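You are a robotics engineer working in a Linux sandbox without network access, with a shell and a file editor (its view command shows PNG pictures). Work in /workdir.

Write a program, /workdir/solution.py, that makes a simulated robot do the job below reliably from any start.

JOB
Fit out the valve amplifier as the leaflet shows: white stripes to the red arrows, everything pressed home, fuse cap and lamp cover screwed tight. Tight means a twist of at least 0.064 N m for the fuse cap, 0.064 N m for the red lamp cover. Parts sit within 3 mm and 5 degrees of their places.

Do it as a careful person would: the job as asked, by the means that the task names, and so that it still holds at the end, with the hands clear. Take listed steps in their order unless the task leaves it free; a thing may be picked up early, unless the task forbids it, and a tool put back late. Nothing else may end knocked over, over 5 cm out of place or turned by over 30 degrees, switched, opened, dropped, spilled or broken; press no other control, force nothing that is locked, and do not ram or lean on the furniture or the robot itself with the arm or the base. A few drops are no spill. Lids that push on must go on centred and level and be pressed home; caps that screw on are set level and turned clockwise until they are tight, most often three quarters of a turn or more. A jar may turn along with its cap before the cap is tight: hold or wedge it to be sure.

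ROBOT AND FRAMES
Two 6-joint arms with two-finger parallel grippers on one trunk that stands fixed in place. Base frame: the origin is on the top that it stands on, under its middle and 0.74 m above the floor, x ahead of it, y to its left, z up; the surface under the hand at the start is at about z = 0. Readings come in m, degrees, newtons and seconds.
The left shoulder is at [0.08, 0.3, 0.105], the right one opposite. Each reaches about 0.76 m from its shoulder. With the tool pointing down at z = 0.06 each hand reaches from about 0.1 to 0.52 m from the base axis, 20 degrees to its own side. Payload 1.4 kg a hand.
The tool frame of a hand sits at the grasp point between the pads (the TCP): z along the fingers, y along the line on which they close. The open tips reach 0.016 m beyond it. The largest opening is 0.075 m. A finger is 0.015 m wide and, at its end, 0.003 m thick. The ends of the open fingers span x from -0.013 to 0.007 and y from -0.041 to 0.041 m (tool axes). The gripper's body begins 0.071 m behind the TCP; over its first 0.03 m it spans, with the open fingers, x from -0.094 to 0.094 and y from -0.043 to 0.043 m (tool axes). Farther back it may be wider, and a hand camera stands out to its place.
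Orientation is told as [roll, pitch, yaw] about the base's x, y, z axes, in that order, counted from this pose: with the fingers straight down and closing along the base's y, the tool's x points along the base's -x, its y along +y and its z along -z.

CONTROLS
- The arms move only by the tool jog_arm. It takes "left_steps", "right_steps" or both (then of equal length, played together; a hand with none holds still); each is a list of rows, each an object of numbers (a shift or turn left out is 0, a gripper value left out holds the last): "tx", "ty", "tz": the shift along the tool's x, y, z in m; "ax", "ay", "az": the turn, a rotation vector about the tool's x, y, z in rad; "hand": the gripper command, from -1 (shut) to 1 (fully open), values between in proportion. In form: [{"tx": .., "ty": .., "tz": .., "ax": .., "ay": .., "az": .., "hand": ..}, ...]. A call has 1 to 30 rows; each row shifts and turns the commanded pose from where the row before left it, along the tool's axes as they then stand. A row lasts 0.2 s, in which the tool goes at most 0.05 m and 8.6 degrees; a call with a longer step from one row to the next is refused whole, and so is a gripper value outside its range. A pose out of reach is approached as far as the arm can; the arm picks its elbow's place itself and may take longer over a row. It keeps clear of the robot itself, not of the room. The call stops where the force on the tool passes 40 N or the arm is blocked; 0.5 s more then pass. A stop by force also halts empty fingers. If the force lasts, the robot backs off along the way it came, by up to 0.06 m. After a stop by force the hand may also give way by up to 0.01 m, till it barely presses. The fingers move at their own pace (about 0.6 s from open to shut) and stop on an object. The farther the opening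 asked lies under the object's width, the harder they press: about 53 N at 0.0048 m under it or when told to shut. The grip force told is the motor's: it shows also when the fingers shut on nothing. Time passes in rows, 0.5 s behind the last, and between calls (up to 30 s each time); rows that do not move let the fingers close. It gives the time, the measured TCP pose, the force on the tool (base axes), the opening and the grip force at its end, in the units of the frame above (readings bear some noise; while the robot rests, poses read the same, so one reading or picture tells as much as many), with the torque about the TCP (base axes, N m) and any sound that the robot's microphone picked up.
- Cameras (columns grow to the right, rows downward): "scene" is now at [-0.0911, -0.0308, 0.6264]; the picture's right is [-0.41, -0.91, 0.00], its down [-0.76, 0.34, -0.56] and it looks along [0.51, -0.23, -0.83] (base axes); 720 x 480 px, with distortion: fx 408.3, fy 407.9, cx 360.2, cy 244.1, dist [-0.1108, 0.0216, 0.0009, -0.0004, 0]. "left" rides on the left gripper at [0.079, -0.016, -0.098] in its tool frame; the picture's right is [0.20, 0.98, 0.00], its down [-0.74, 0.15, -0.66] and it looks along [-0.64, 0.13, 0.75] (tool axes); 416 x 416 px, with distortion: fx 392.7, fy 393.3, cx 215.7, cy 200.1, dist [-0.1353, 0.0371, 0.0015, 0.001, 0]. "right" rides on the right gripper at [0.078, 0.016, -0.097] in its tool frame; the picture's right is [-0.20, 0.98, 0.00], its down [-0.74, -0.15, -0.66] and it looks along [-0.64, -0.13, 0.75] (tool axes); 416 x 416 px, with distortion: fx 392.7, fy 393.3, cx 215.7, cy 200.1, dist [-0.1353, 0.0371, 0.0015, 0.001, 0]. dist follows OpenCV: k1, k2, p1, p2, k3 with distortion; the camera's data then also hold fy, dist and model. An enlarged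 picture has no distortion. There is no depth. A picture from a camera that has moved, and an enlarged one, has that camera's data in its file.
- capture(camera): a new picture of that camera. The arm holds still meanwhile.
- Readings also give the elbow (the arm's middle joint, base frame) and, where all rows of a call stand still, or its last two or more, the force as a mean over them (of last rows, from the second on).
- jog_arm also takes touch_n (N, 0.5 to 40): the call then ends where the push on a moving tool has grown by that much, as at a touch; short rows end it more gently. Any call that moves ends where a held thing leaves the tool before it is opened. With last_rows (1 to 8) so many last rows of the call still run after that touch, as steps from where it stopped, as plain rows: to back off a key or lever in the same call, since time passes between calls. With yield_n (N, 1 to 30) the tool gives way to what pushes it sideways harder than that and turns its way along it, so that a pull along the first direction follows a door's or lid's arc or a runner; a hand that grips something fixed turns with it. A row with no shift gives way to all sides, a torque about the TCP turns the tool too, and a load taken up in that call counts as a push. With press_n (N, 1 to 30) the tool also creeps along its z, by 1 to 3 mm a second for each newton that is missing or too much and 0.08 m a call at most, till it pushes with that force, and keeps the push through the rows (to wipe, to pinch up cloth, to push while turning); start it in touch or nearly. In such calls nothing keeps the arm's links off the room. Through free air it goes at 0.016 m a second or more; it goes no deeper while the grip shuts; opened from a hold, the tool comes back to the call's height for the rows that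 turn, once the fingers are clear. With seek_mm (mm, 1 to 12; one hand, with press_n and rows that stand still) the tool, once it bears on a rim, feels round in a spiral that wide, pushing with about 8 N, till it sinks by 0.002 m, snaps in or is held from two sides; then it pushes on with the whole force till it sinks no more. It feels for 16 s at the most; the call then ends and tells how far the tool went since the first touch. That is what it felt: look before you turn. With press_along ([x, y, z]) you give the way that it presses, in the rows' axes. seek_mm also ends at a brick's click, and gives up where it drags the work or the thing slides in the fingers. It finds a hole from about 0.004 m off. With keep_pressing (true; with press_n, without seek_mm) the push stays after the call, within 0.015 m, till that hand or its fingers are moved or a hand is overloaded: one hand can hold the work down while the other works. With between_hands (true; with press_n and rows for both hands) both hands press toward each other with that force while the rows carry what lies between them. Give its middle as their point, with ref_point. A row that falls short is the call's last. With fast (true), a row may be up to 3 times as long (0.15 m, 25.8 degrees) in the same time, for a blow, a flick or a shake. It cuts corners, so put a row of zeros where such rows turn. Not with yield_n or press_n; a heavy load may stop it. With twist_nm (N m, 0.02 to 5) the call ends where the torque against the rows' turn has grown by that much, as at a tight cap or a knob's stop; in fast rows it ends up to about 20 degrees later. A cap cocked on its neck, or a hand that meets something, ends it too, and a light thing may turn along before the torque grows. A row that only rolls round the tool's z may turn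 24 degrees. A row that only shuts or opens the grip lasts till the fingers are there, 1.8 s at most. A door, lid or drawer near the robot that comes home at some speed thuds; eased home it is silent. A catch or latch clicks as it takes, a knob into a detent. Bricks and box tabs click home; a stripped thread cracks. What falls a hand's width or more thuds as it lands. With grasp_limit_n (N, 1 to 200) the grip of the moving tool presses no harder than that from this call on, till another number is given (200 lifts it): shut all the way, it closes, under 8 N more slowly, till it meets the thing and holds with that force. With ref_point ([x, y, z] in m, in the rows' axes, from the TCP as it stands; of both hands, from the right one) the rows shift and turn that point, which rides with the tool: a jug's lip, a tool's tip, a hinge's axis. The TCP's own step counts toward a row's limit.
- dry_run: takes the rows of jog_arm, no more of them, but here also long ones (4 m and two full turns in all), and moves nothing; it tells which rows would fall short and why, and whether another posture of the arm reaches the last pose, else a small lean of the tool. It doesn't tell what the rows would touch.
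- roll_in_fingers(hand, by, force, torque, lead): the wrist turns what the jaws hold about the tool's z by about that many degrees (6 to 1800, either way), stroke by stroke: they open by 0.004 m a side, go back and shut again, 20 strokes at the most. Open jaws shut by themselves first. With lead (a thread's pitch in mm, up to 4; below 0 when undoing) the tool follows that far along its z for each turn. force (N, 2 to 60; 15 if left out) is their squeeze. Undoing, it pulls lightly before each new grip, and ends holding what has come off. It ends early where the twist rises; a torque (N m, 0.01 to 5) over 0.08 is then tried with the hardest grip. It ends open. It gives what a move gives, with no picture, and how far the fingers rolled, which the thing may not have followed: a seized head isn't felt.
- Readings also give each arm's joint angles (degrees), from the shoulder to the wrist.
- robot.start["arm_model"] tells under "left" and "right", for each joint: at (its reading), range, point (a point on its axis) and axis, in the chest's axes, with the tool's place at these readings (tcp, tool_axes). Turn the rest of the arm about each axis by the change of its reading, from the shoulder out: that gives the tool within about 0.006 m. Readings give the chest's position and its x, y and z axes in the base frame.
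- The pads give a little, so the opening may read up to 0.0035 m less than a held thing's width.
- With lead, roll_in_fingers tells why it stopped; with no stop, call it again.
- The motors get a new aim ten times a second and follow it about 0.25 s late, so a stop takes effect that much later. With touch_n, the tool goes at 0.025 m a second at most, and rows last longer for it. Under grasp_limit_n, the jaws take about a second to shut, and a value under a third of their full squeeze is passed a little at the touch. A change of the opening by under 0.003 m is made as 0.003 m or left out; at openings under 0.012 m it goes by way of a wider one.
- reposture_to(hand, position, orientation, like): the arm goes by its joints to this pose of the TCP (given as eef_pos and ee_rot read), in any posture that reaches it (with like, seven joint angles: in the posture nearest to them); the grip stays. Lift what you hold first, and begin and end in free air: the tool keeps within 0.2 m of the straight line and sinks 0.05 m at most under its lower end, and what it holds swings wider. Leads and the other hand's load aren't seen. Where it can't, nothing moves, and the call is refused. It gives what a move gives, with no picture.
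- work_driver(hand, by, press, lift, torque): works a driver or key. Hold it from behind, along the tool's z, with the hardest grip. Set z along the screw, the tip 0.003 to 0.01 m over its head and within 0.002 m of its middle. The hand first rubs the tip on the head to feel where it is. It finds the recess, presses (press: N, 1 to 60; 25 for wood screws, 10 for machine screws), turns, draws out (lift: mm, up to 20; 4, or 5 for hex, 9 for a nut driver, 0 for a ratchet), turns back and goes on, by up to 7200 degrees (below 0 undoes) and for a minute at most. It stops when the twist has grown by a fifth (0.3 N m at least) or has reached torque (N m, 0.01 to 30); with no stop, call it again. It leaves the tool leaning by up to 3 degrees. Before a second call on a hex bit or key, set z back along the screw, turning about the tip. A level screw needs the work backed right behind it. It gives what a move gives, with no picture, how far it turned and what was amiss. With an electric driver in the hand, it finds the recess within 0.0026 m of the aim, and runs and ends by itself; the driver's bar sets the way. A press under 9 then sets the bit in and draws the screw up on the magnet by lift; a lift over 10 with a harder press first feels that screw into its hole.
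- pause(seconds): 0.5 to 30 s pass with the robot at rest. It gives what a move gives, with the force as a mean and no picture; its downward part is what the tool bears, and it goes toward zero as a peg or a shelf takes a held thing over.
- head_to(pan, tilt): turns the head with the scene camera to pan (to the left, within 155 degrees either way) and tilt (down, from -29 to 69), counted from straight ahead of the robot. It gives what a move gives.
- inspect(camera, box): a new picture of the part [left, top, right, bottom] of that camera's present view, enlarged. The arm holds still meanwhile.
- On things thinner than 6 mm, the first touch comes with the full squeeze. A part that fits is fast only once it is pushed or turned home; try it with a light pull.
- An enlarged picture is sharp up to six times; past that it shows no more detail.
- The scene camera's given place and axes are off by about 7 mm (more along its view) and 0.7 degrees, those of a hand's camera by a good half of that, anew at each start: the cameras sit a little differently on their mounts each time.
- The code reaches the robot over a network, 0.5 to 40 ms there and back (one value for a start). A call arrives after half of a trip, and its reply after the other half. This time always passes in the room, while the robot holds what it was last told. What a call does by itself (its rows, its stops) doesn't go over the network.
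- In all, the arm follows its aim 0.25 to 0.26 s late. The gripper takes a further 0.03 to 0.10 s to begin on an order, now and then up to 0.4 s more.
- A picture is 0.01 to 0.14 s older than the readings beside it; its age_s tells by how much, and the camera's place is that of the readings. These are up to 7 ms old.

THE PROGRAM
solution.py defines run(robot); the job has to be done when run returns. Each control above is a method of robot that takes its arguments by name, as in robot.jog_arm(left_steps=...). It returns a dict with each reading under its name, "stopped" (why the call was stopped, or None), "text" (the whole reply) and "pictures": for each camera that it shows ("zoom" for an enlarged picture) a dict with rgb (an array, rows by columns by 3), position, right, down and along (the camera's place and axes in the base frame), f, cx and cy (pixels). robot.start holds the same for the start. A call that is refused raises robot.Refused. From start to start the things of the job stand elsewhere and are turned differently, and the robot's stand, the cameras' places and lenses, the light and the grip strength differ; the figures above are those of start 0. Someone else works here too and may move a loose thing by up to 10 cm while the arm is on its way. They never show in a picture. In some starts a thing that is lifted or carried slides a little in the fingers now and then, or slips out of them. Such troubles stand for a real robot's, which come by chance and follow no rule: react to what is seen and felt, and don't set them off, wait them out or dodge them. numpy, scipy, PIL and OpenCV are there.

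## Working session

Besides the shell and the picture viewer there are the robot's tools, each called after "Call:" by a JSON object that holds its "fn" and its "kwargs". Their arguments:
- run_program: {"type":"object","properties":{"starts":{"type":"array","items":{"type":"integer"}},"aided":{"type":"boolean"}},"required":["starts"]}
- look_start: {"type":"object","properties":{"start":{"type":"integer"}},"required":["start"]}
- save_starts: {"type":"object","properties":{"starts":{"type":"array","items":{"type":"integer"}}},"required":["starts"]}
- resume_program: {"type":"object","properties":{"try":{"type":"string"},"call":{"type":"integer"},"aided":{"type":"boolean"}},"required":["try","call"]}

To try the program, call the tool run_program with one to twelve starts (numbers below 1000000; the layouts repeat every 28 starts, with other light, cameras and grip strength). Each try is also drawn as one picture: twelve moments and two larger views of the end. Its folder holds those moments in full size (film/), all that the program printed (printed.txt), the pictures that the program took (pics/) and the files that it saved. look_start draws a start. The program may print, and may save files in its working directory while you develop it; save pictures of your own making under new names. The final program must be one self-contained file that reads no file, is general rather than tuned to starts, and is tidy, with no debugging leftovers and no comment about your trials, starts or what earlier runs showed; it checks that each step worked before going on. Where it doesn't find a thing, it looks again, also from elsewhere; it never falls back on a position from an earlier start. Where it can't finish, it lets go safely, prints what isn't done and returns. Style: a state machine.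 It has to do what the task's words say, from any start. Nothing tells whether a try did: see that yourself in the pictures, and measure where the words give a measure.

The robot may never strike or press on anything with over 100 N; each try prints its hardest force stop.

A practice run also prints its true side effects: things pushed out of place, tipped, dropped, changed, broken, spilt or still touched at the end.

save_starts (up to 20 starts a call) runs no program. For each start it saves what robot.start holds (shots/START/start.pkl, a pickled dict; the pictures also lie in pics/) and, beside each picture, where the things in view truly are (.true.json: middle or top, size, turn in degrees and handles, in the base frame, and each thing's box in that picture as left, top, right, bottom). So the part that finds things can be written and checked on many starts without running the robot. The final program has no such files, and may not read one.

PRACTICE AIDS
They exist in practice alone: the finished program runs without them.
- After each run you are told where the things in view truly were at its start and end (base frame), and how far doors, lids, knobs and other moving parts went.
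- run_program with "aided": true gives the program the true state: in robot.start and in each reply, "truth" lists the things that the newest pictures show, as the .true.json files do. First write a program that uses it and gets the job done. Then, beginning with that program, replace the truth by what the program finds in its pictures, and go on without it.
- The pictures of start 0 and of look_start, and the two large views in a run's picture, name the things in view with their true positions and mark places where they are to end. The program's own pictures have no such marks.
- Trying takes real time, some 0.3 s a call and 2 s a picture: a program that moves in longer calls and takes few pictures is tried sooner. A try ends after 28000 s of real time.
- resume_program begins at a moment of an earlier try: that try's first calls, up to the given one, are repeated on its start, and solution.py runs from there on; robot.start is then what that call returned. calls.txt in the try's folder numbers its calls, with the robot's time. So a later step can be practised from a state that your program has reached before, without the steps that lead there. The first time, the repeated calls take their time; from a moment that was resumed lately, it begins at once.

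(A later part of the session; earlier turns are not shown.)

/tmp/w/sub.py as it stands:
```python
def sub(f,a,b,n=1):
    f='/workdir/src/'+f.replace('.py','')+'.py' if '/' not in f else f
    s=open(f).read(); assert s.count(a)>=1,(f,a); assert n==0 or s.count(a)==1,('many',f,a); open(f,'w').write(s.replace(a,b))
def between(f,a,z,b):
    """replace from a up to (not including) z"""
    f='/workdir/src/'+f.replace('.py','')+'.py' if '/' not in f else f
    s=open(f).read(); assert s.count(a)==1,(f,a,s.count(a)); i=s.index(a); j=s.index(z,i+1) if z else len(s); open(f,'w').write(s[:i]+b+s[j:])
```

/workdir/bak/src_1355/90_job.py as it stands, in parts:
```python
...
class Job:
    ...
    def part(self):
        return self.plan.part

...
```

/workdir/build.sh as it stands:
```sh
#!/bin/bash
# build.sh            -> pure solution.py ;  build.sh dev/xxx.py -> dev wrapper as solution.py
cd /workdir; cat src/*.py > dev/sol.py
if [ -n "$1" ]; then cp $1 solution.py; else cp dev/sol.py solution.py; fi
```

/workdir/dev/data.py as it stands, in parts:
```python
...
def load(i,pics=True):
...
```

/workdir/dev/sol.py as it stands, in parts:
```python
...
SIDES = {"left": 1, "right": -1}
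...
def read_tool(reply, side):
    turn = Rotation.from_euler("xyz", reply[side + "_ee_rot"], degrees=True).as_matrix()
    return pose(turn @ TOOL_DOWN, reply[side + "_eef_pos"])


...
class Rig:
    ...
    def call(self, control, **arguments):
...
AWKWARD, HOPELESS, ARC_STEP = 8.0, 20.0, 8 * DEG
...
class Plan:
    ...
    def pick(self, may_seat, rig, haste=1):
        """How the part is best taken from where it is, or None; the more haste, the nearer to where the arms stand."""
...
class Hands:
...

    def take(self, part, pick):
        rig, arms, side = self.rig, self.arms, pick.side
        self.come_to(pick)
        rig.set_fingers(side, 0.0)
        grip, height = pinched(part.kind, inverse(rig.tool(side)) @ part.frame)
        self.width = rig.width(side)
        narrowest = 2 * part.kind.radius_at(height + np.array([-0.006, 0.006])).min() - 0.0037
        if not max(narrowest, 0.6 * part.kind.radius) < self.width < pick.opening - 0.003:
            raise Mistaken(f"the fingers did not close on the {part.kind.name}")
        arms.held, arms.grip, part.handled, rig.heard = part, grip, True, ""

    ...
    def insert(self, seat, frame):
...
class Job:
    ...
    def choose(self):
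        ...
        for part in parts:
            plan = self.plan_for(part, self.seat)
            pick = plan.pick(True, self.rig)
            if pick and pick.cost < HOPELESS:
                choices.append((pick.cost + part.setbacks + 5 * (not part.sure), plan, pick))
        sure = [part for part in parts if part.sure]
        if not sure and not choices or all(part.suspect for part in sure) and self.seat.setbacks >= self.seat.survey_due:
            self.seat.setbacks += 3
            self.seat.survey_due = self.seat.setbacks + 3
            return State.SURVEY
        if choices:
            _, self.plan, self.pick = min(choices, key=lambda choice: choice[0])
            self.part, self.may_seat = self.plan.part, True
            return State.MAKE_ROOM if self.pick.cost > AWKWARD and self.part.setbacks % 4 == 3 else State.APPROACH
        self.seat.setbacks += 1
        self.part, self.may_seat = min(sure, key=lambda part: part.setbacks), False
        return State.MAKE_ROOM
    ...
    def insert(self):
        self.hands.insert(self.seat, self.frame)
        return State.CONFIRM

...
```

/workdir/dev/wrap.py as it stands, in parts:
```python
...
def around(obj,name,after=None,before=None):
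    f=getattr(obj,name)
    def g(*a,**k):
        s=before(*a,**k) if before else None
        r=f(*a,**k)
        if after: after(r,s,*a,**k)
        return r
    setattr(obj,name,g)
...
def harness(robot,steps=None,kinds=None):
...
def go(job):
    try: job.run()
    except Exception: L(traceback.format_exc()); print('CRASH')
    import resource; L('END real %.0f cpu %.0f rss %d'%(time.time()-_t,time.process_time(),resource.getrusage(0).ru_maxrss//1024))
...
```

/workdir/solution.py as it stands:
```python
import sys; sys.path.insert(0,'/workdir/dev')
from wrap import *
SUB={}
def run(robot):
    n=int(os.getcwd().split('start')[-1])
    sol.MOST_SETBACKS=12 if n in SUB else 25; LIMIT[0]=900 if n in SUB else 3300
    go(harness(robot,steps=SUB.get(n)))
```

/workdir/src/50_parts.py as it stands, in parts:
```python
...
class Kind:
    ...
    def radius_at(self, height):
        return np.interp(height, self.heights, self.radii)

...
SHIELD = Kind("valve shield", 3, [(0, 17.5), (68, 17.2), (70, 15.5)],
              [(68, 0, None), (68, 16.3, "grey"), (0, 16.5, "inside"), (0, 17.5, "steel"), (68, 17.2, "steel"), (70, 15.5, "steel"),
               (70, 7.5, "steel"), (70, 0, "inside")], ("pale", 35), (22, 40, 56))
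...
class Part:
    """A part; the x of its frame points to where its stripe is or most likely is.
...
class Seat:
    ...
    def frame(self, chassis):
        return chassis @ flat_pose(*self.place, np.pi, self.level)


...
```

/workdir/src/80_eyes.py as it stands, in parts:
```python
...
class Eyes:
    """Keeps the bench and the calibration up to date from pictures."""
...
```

```bash
cd /tmp/w; cat > e4.py <<'EOF'
from sub import *
sub('85_hands','''    def take(self, part, pick):
        rig, arms, side = self.rig, self.arms, pick.side
''','''    def take(self, part, pick):
        """Shuts the fingers on a part; where there is only an awkward hold, a shallow pinch will do."""
        rig, arms, side = self.rig, self.arms, pick.side
''')
sub('85_hands','''        narrowest = 2 * part.kind.radius_at(height + np.array([-0.006, 0.006])).min() - 0.0037
''','''        narrowest = part.kind.radius_at(height + np.array([-0.006, 0.006])).min() * (1.6 if pick.cost > AWKWARD else 2) - 0.0037
''')
sub('90_job','self.seat.survey_due = self.seat.setbacks + 3','self.seat.survey_due = 2 * self.seat.setbacks')
EOF
python3 e4.py; cd /workdir; cat > dev/w_res.py <<'EOF'
import sys; sys.path.insert(0,'/workdir/dev')
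from wrap import *
import pickle
class Proxy:
    def __init__(s,r,start): s.r=r; s.start=start
    def __getattr__(s,n): return getattr(s.r,n)
def run(robot):
    job=harness(Proxy(robot,pickle.load(open('/workdir/shots/154/start.pkl','rb'))),steps=[5])
    sol.MOST_SETBACKS=20; LIMIT[0]=robot.start['clock']+600
    rig=job.rig; rig.call('pause',seconds=0.5); rig.commanded={s:read_tool(rig.reply,s) for s in SIDES}
    sh=[s for s in job.seats if s.kind is SHIELD]; last=min(sh,key=lambda s:s.place[1])
    def before(*a):
        if job.bench.parts: return
        for s in job.seats:
            if s.step<=5 and s is not last:
                s.done=True; job.bench.parts.append(Part(s.kind,s.frame(job.bench.chassis),1.0,s,True,True,True,True))
    around(Arms,'park_both',None,before)
    go(job)
EOF
./build.sh dev/w_res.py; sed -n '/^def around/,/^def /p' dev/wrap.py | head -12; grep -n "def move_chassis" -A14 src/50_parts.py
```

```text
def around(obj,name,after=None,before=None):
    f=getattr(obj,name)
    def g(*a,**k):
        s=before(*a,**k) if before else None
        r=f(*a,**k)
        if after: after(r,s,*a,**k)
        return r
    setattr(obj,name,g)
def ch(p): return apply(inverse(J[0].bench.chassis),p)*1000
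223:    def move_chassis(self, chassis):
224-        """Takes a better pose of the chassis, and with it of what is so far only known by it."""
225-        change, self.site, self.chassis = chassis @ inverse(self.site), chassis, chassis
226-        self.rack, self.tray, self.leaflet = change @ self.rack, change @ self.tray, change @ self.leaflet
227-
228-    def push_chassis(self, chassis):
229-        """Takes the pose to which the chassis has been pushed, with all that is on it."""
230-        for part in self.parts:
231-            if beside(self.deck, DECK_HALF, part.middle) == 0 and part.middle[2] > DECK_Z:
232-                part.frame = chassis @ inverse(self.chassis) @ part.frame
233-        self.chassis = chassis
234-
235-    def fixtures(self):
236-        """What both hides things and stands in the way."""
237-        chassis = self.chassis
```

Call:
{"fn": "save_starts", "kwargs": {"starts": [154]}}

```text
shots/154: start.pkl, pics/000_scene.true.json, pics/000_right.true.json, pics/000_left.true.json
```

```bash
cd /workdir; python3 - <<'EOF'
s=open('dev/w_res.py').read()
s=s.replace("    go(job)","    def after(*a):\n        for p in job.bench.parts: p.frame=p.seat.frame(job.bench.chassis)\n    around(Eyes,'calibrate',after)\n    go(job)")
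open('dev/w_res.py','w').write(s)
EOF
./build.sh dev/w_res.py; python3 -c "
import sys; sys.path.insert(0,'dev'); import ast; ast.parse(open('solution.py').read()); import sol"
```

```text
(no output)
```

Call:
{"fn": "resume_program", "kwargs": {"try": "048_start154", "call": 933}}

```text
start 154: the program ran to its end; ended at 1230 s after 40 calls; force stops 0; side effects: none; picture: runs/050_start154/film.png
truly, at the start (base frame, m): white fuse middle [0.248, -0.422, 0.024], turned -89.0 degrees; pilot bulb middle [0.375, -0.592, 0.013], turned 37.0 degrees; tall valve middle [0.18, 0.047, 0.015], turned -145.0 degrees; tall valve middle [0.391, 0.079, 0.058], turned -90.0 degrees; rectifier valve middle [0.552, 0.113, 0.017], turned -33.0 degrees; blue capacitor middle [0.173, -0.063, 0.017], turned -152.0 degrees; blue capacitor middle [0.519, 0.252, 0.017], turned 102.0 degrees; short valve middle [0.169, -0.129, 0.014], turned -163.0 degrees; short valve middle [0.173, 0.18, 0.014], turned 1.0 degrees; short valve middle [0.277, 0.211, 0.014], turned -3.0 degrees; valve shield middle [0.147, -0.481, 0.018], turned -40.0 degrees; valve shield middle [0.125, -0.6, 0.018], turned 144.0 degrees; valve shield middle [0.595, -0.595, 0.018], turned -157.0 degrees; fuse cap middle [0.182, -0.348, 0.009], turned 81.0 degrees; red lamp cover middle [0.457, -0.497, 0.016], turned 91.0 degrees; cream knob middle [0.192, -0.231, 0.009], turned 100.0 degrees
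truly, at the end (base frame, m): tall valve middle [0.403, -0.144, 0.095], turned -90.0 degrees; tall valve middle [0.403, -0.082, 0.095], turned -90.0 degrees; rectifier valve middle [0.403, -0.21, 0.1], turned -90.0 degrees; blue capacitor middle [0.339, -0.24, 0.086], turned -89.0 degrees; blue capacitor middle [0.339, -0.302, 0.086], turned -89.0 degrees; short valve middle [0.339, -0.042, 0.083], turned -89.0 degrees; short valve middle [0.339, -0.104, 0.083], turned -90.0 degrees; short valve middle [0.339, -0.166, 0.083], turned -91.0 degrees; valve shield middle [0.339, -0.042, 0.09], turned -72.0 degrees; valve shield middle [0.339, -0.104, 0.09], turned 135.0 degrees; cream knob middle [0.192, -0.231, 0.009], turned 100.0 degrees; cream knob middle [0.464, -0.447, 0.017], turned -80.0 degrees
prepare: the left hand's camera does not find the chassis
The chassis is nowhere to be seen.
Not done: step 5, a valve shield.
```

```bash
cd /workdir; python3 - <<'EOF'
s=open('dev/w_res.py').read()
s=s.replace("    go(job)","""    f=Eyes.calibrate_arm
    def g(e,side):
        try: f(e,side)
        except Trouble as t: L('ignored',t)
    Eyes.calibrate_arm=g
    go(job)""")
open('dev/w_res.py','w').write(s)
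EOF
./build.sh dev/w_res.py
```

```text
(no output)
```

Call:
{"fn": "resume_program", "kwargs": {"try": "048_start154", "call": 933}}

```text
start 154: the program ran to its end; ended at 1419 s after 201 calls; force stops 0; side effects: none; picture: runs/051_start154/film.png
truly, at the start (base frame, m): white fuse middle [0.248, -0.422, 0.024], turned -89.0 degrees; pilot bulb middle [0.375, -0.592, 0.013], turned 37.0 degrees; tall valve middle [0.18, 0.047, 0.015], turned -145.0 degrees; tall valve middle [0.391, 0.079, 0.058], turned -90.0 degrees; rectifier valve middle [0.552, 0.113, 0.017], turned -33.0 degrees; blue capacitor middle [0.173, -0.063, 0.017], turned -152.0 degrees; blue capacitor middle [0.519, 0.252, 0.017], turned 102.0 degrees; short valve middle [0.169, -0.129, 0.014], turned -163.0 degrees; short valve middle [0.173, 0.18, 0.014], turned 1.0 degrees; short valve middle [0.277, 0.211, 0.014], turned -3.0 degrees; valve shield middle [0.147, -0.481, 0.018], turned -40.0 degrees; valve shield middle [0.125, -0.6, 0.018], turned 144.0 degrees; valve shield middle [0.595, -0.595, 0.018], turned -157.0 degrees; fuse cap middle [0.182, -0.348, 0.009], turned 81.0 degrees; red lamp cover middle [0.457, -0.497, 0.016], turned 91.0 degrees; cream knob middle [0.192, -0.231, 0.009], turned 100.0 degrees
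truly, at the end (base frame, m): white fuse middle [0.248, -0.422, 0.024], turned -89.0 degrees; pilot bulb middle [0.375, -0.592, 0.013], turned 37.0 degrees; tall valve middle [0.403, -0.144, 0.095], turned -90.0 degrees; tall valve middle [0.403, -0.082, 0.095], turned -90.0 degrees; rectifier valve middle [0.403, -0.21, 0.1], turned -90.0 degrees; blue capacitor middle [0.339, -0.24, 0.086], turned -89.0 degrees; blue capacitor middle [0.339, -0.302, 0.086], turned -89.0 degrees; short valve middle [0.339, -0.042, 0.083], turned -89.0 degrees; short valve middle [0.339, -0.104, 0.083], turned -90.0 degrees; short valve middle [0.339, -0.166, 0.083], turned -91.0 degrees; valve shield middle [0.339, -0.042, 0.09], turned -72.0 degrees; valve shield middle [0.339, -0.104, 0.09], turned 135.0 degrees; valve shield middle [0.339, -0.166, 0.09], turned -141.0 degrees; fuse cap middle [0.182, -0.348, 0.009], turned 81.0 degrees; red lamp cover middle [0.457, -0.497, 0.016], turned 91.0 degrees; cream knob middle [0.192, -0.231, 0.009], turned 100.0 degrees
```

```bash
cd /workdir/runs; d=$(ls -d 05*_start154 | tail -1); grep -v "cpu 0.[0-9] *$" $d/log.txt | grep -v "resync off" | awk '!(/search cpu/ && p) {print} {p=/search cpu/}' | cut -c1-190 | head -90
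```

```text
1225 ignored the left hand's camera does not find the chassis
1256 ignored the right hand's camera does not find the chassis
1256 prepare cpu 2.0 
1265    rack scene n 8 True el 55 d [-0.9 -0.9] 0.0 cam moved [ 0. -0. -0.] [-0. -0. -0.]
1265 survey cpu 10.5 ['valve shield'] unseen 717
1279 search cpu 0.5 ['valve shield'] unseen 617
1285 choose cpu 1.7 
1292    check #1 q 0.72 moved [-1.9  3.3  1.4] stripe 0 or 1 
1292 choose cpu 1.7 === valve shield at [ 351.1 -471.8   19.6] stands 0 may_seat 1 cost 9.8 right
1298    check #2 q 0.54 moved [ 0.1 -2.2  0.7] stripe 0 or 1 
1298    level 2.9 -> [-0.   0.  -1.1]
1298 approach cpu 2.7 
1307    settled in 5.1 s [0.  0.5 2.7]
1309    take w 33.3 miss [ 1.  -0.8  4.8] F [-2.3  1.5  0.2] toolz [ 78.  -26.5 -56.7] lean 131
1310    inhand #3 q 0.43 reg 0 stripe 0 d [-3.5 -2.5 -1.5] [ 0.2 -0.1 -0. ] foot [ 288.9 -476.2   27.8] 
1316 carry cpu 1.7 -> lay [-275.9 -348.7   17.5] toolz [ 65.8  -0.7 -75.3]
1316    inhand #4 q 0.42 reg 0 stripe 0 d [-0.4  0.3  0. ] [ 0.4 -0.3 -0. ] foot [-278.4 -351.4   37.7] 
1320 choose cpu 0.9 === valve shield at [-240.9 -348.5   17.5] stands 0 may_seat 1 cost 2.2 right
1324    check #5 q 0.70 moved [-0.2 -0.4 -0.3] stripe 0 or 1 
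1328    check #6 q 0.88 moved [ 1.3  3.1 -1.8] stripe 0 or 1 
1328    level -2.0 -> [ 0.  -0.   0.8]
1332    take w 33.7 miss [-1.8  0.3 -0.7] F [-0.5  1.4 -0.3] toolz [-49.5  -3.1 -86.8] lean 60
1333    inhand #7 q 0.68 reg 0 stripe 0 d [-1.4 -0.8 -0.6] [-0.4  0.8 -0. ] foot [-260.3 -344.8   41.7] 
1338 carry cpu 0.2 -> stand [-240.9 -348.5    0. ] toolz [ 74.5 -42.2 -51.7]
1338    inhand #8 q 0.78 reg 0 stripe 0 d [ 0.1 -0.3 -0.5] [-0.1 -0.1  0. ] foot [-242.8 -350.1   20.1] 
1342 choose cpu 0.9 === valve shield at [-240.9 -348.5   35. ] stands 1 may_seat 1 cost 0.7 right
1346    check #9 q 0.70 moved [ 3.7 -1.   0.5] stripe 0 or 1 
1346    level 0.5 -> [-0.   0.  -0.2]
1350    take w 33.7 miss [-0.5  0.9  0.2] F [-1.2  0.8  2.3] toolz [ 29.3   1.6 -95.6] lean 16
1351    inhand #10 q 0.72 reg 0 stripe 0 d [-0.   0.4 -0.1] [0.2 0.  0. ] foot [-246.9 -347.6   30. ] 
1355 carry cpu 0.2 -> SEAT [-2. 12. 55.] toolz [ 24.5  14.2 -95.9]
1355    inhand #11 q 0.63 reg 0 stripe 0 d [-0.   1.5 -0.1] [ 0.3 -0.1 -0. ] foot [ -3.9  10.6 136. ] 
1361    hover miss [ 0.7 -0.4 -0.6]
1372    hover miss [ 0.6  0.8 -0.1]
1373    stir 4.9 from [-1.5 12.9 76.7] F [3.5 1.6 4.9]
1381    push 8.0 foot [-2.  14.2 61.6] F [0.  0.4 0.8]
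1386    hover miss [1.5 1.2 1.3]
1388    stir 4.9 from [-0.7 13.6 58.1] F [1.7 1.1 6.6]
1396    push 8.0 foot [-1.2 14.7 55. ] F [0.7 1.1 8.7]
1396    lower -> True foot [-1.2 14.7 55. ] aim [-2. 12. 55.]
1397    push 8.0 foot [-1.2 14.7 55. ] F [1.3 0.2 7.9]
1400    CONFIRM #12 valve shield q 0.52 d [-0.9  2.9  3. ] tilt 0.6  
1403    CONFIRM #13 valve shield q 0.53 d [-0.2  3.7  2.5] tilt 0.2  
1409    hover miss [-0.7 -0.9 -0.9]
1412    push 9 foot [ -2.8  14.6 124.8] F [0.9 0.1 7.9]
1413    push 18 foot [ -4.1  14.3 123.7] F [ 0.8 -0.3 15.8]
1414    ! jog_arm heard: snap
1414    push 25 foot [ -2.6  15.1 121.9] F [ 1.4  0.2 21.6]
1417    CONFIRM #14 valve shield q 0.50 d [-0.2  2.8  1.6] tilt 0.4  
1420 END real 225 cpu 29 rss 327
```

```bash
cd /workdir && cp -r src bak/src_0125 && ./build.sh && wc -l solution.py && head -40 solution.py && python3 -c "import ast;ast.parse(open('solution.py').read());print('ok')" && grep -n "open(\|np.load\|imread\|pickle\|truth" solution.py | head
```

```text
3687 solution.py
"""Fits out the valve amplifier in the order of its leaflet."""
import contextlib
import copy
import enum
import functools
import itertools
from dataclasses import dataclass, field

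import cv2
import numpy as np
from scipy.ndimage import minimum_filter1d
from scipy.sparse.csgraph import dijkstra
from scipy.spatial import ConvexHull
from scipy.spatial.transform import Rotation

# ----------------------------------------------------------------------------
# Geometry and kinematics (metres and radians; poses are 4 x 4 matrices)
# ----------------------------------------------------------------------------

DEG, MM = np.pi / 180, 0.001
UP = np.array([0.0, 0.0, 1.0])
TOOL_DOWN = np.diag([-1.0, 1.0, -1.0])
SIDES = {"left": 1, "right": -1}
JOINT_LOW = np.array([-148, -88, 2, -88, 2, -118]) * DEG
JOINT_HIGH = np.array([173, 118, 175, 88, 178, 118]) * DEG
SHOULDER_OFFSET, UPPER_ARM, FOREARM, WRIST_DROP = 0.02, 0.264, (0.245, 0.0, 0.06), 0.074
WRIST_TO_TCP = np.array([-0.044, 0.0, -0.1663])


class Trouble(Exception):
    """A step has not worked."""


class Astray(Trouble):
    """An arm has not kept to its way."""


class Mistaken(Trouble):
    """A part is not where or as it was thought to be."""

ok
1375:        return chance * np.where(self.is_open(points), 1.0, 0.1)
1377:    def is_open(self, points):
1665:    shares = np.maximum(sight.share(outline, COLOURS.index("ground")), places[:, 2] > DECK_Z)[sight.sees(places) & bench.is_open(places)]
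```

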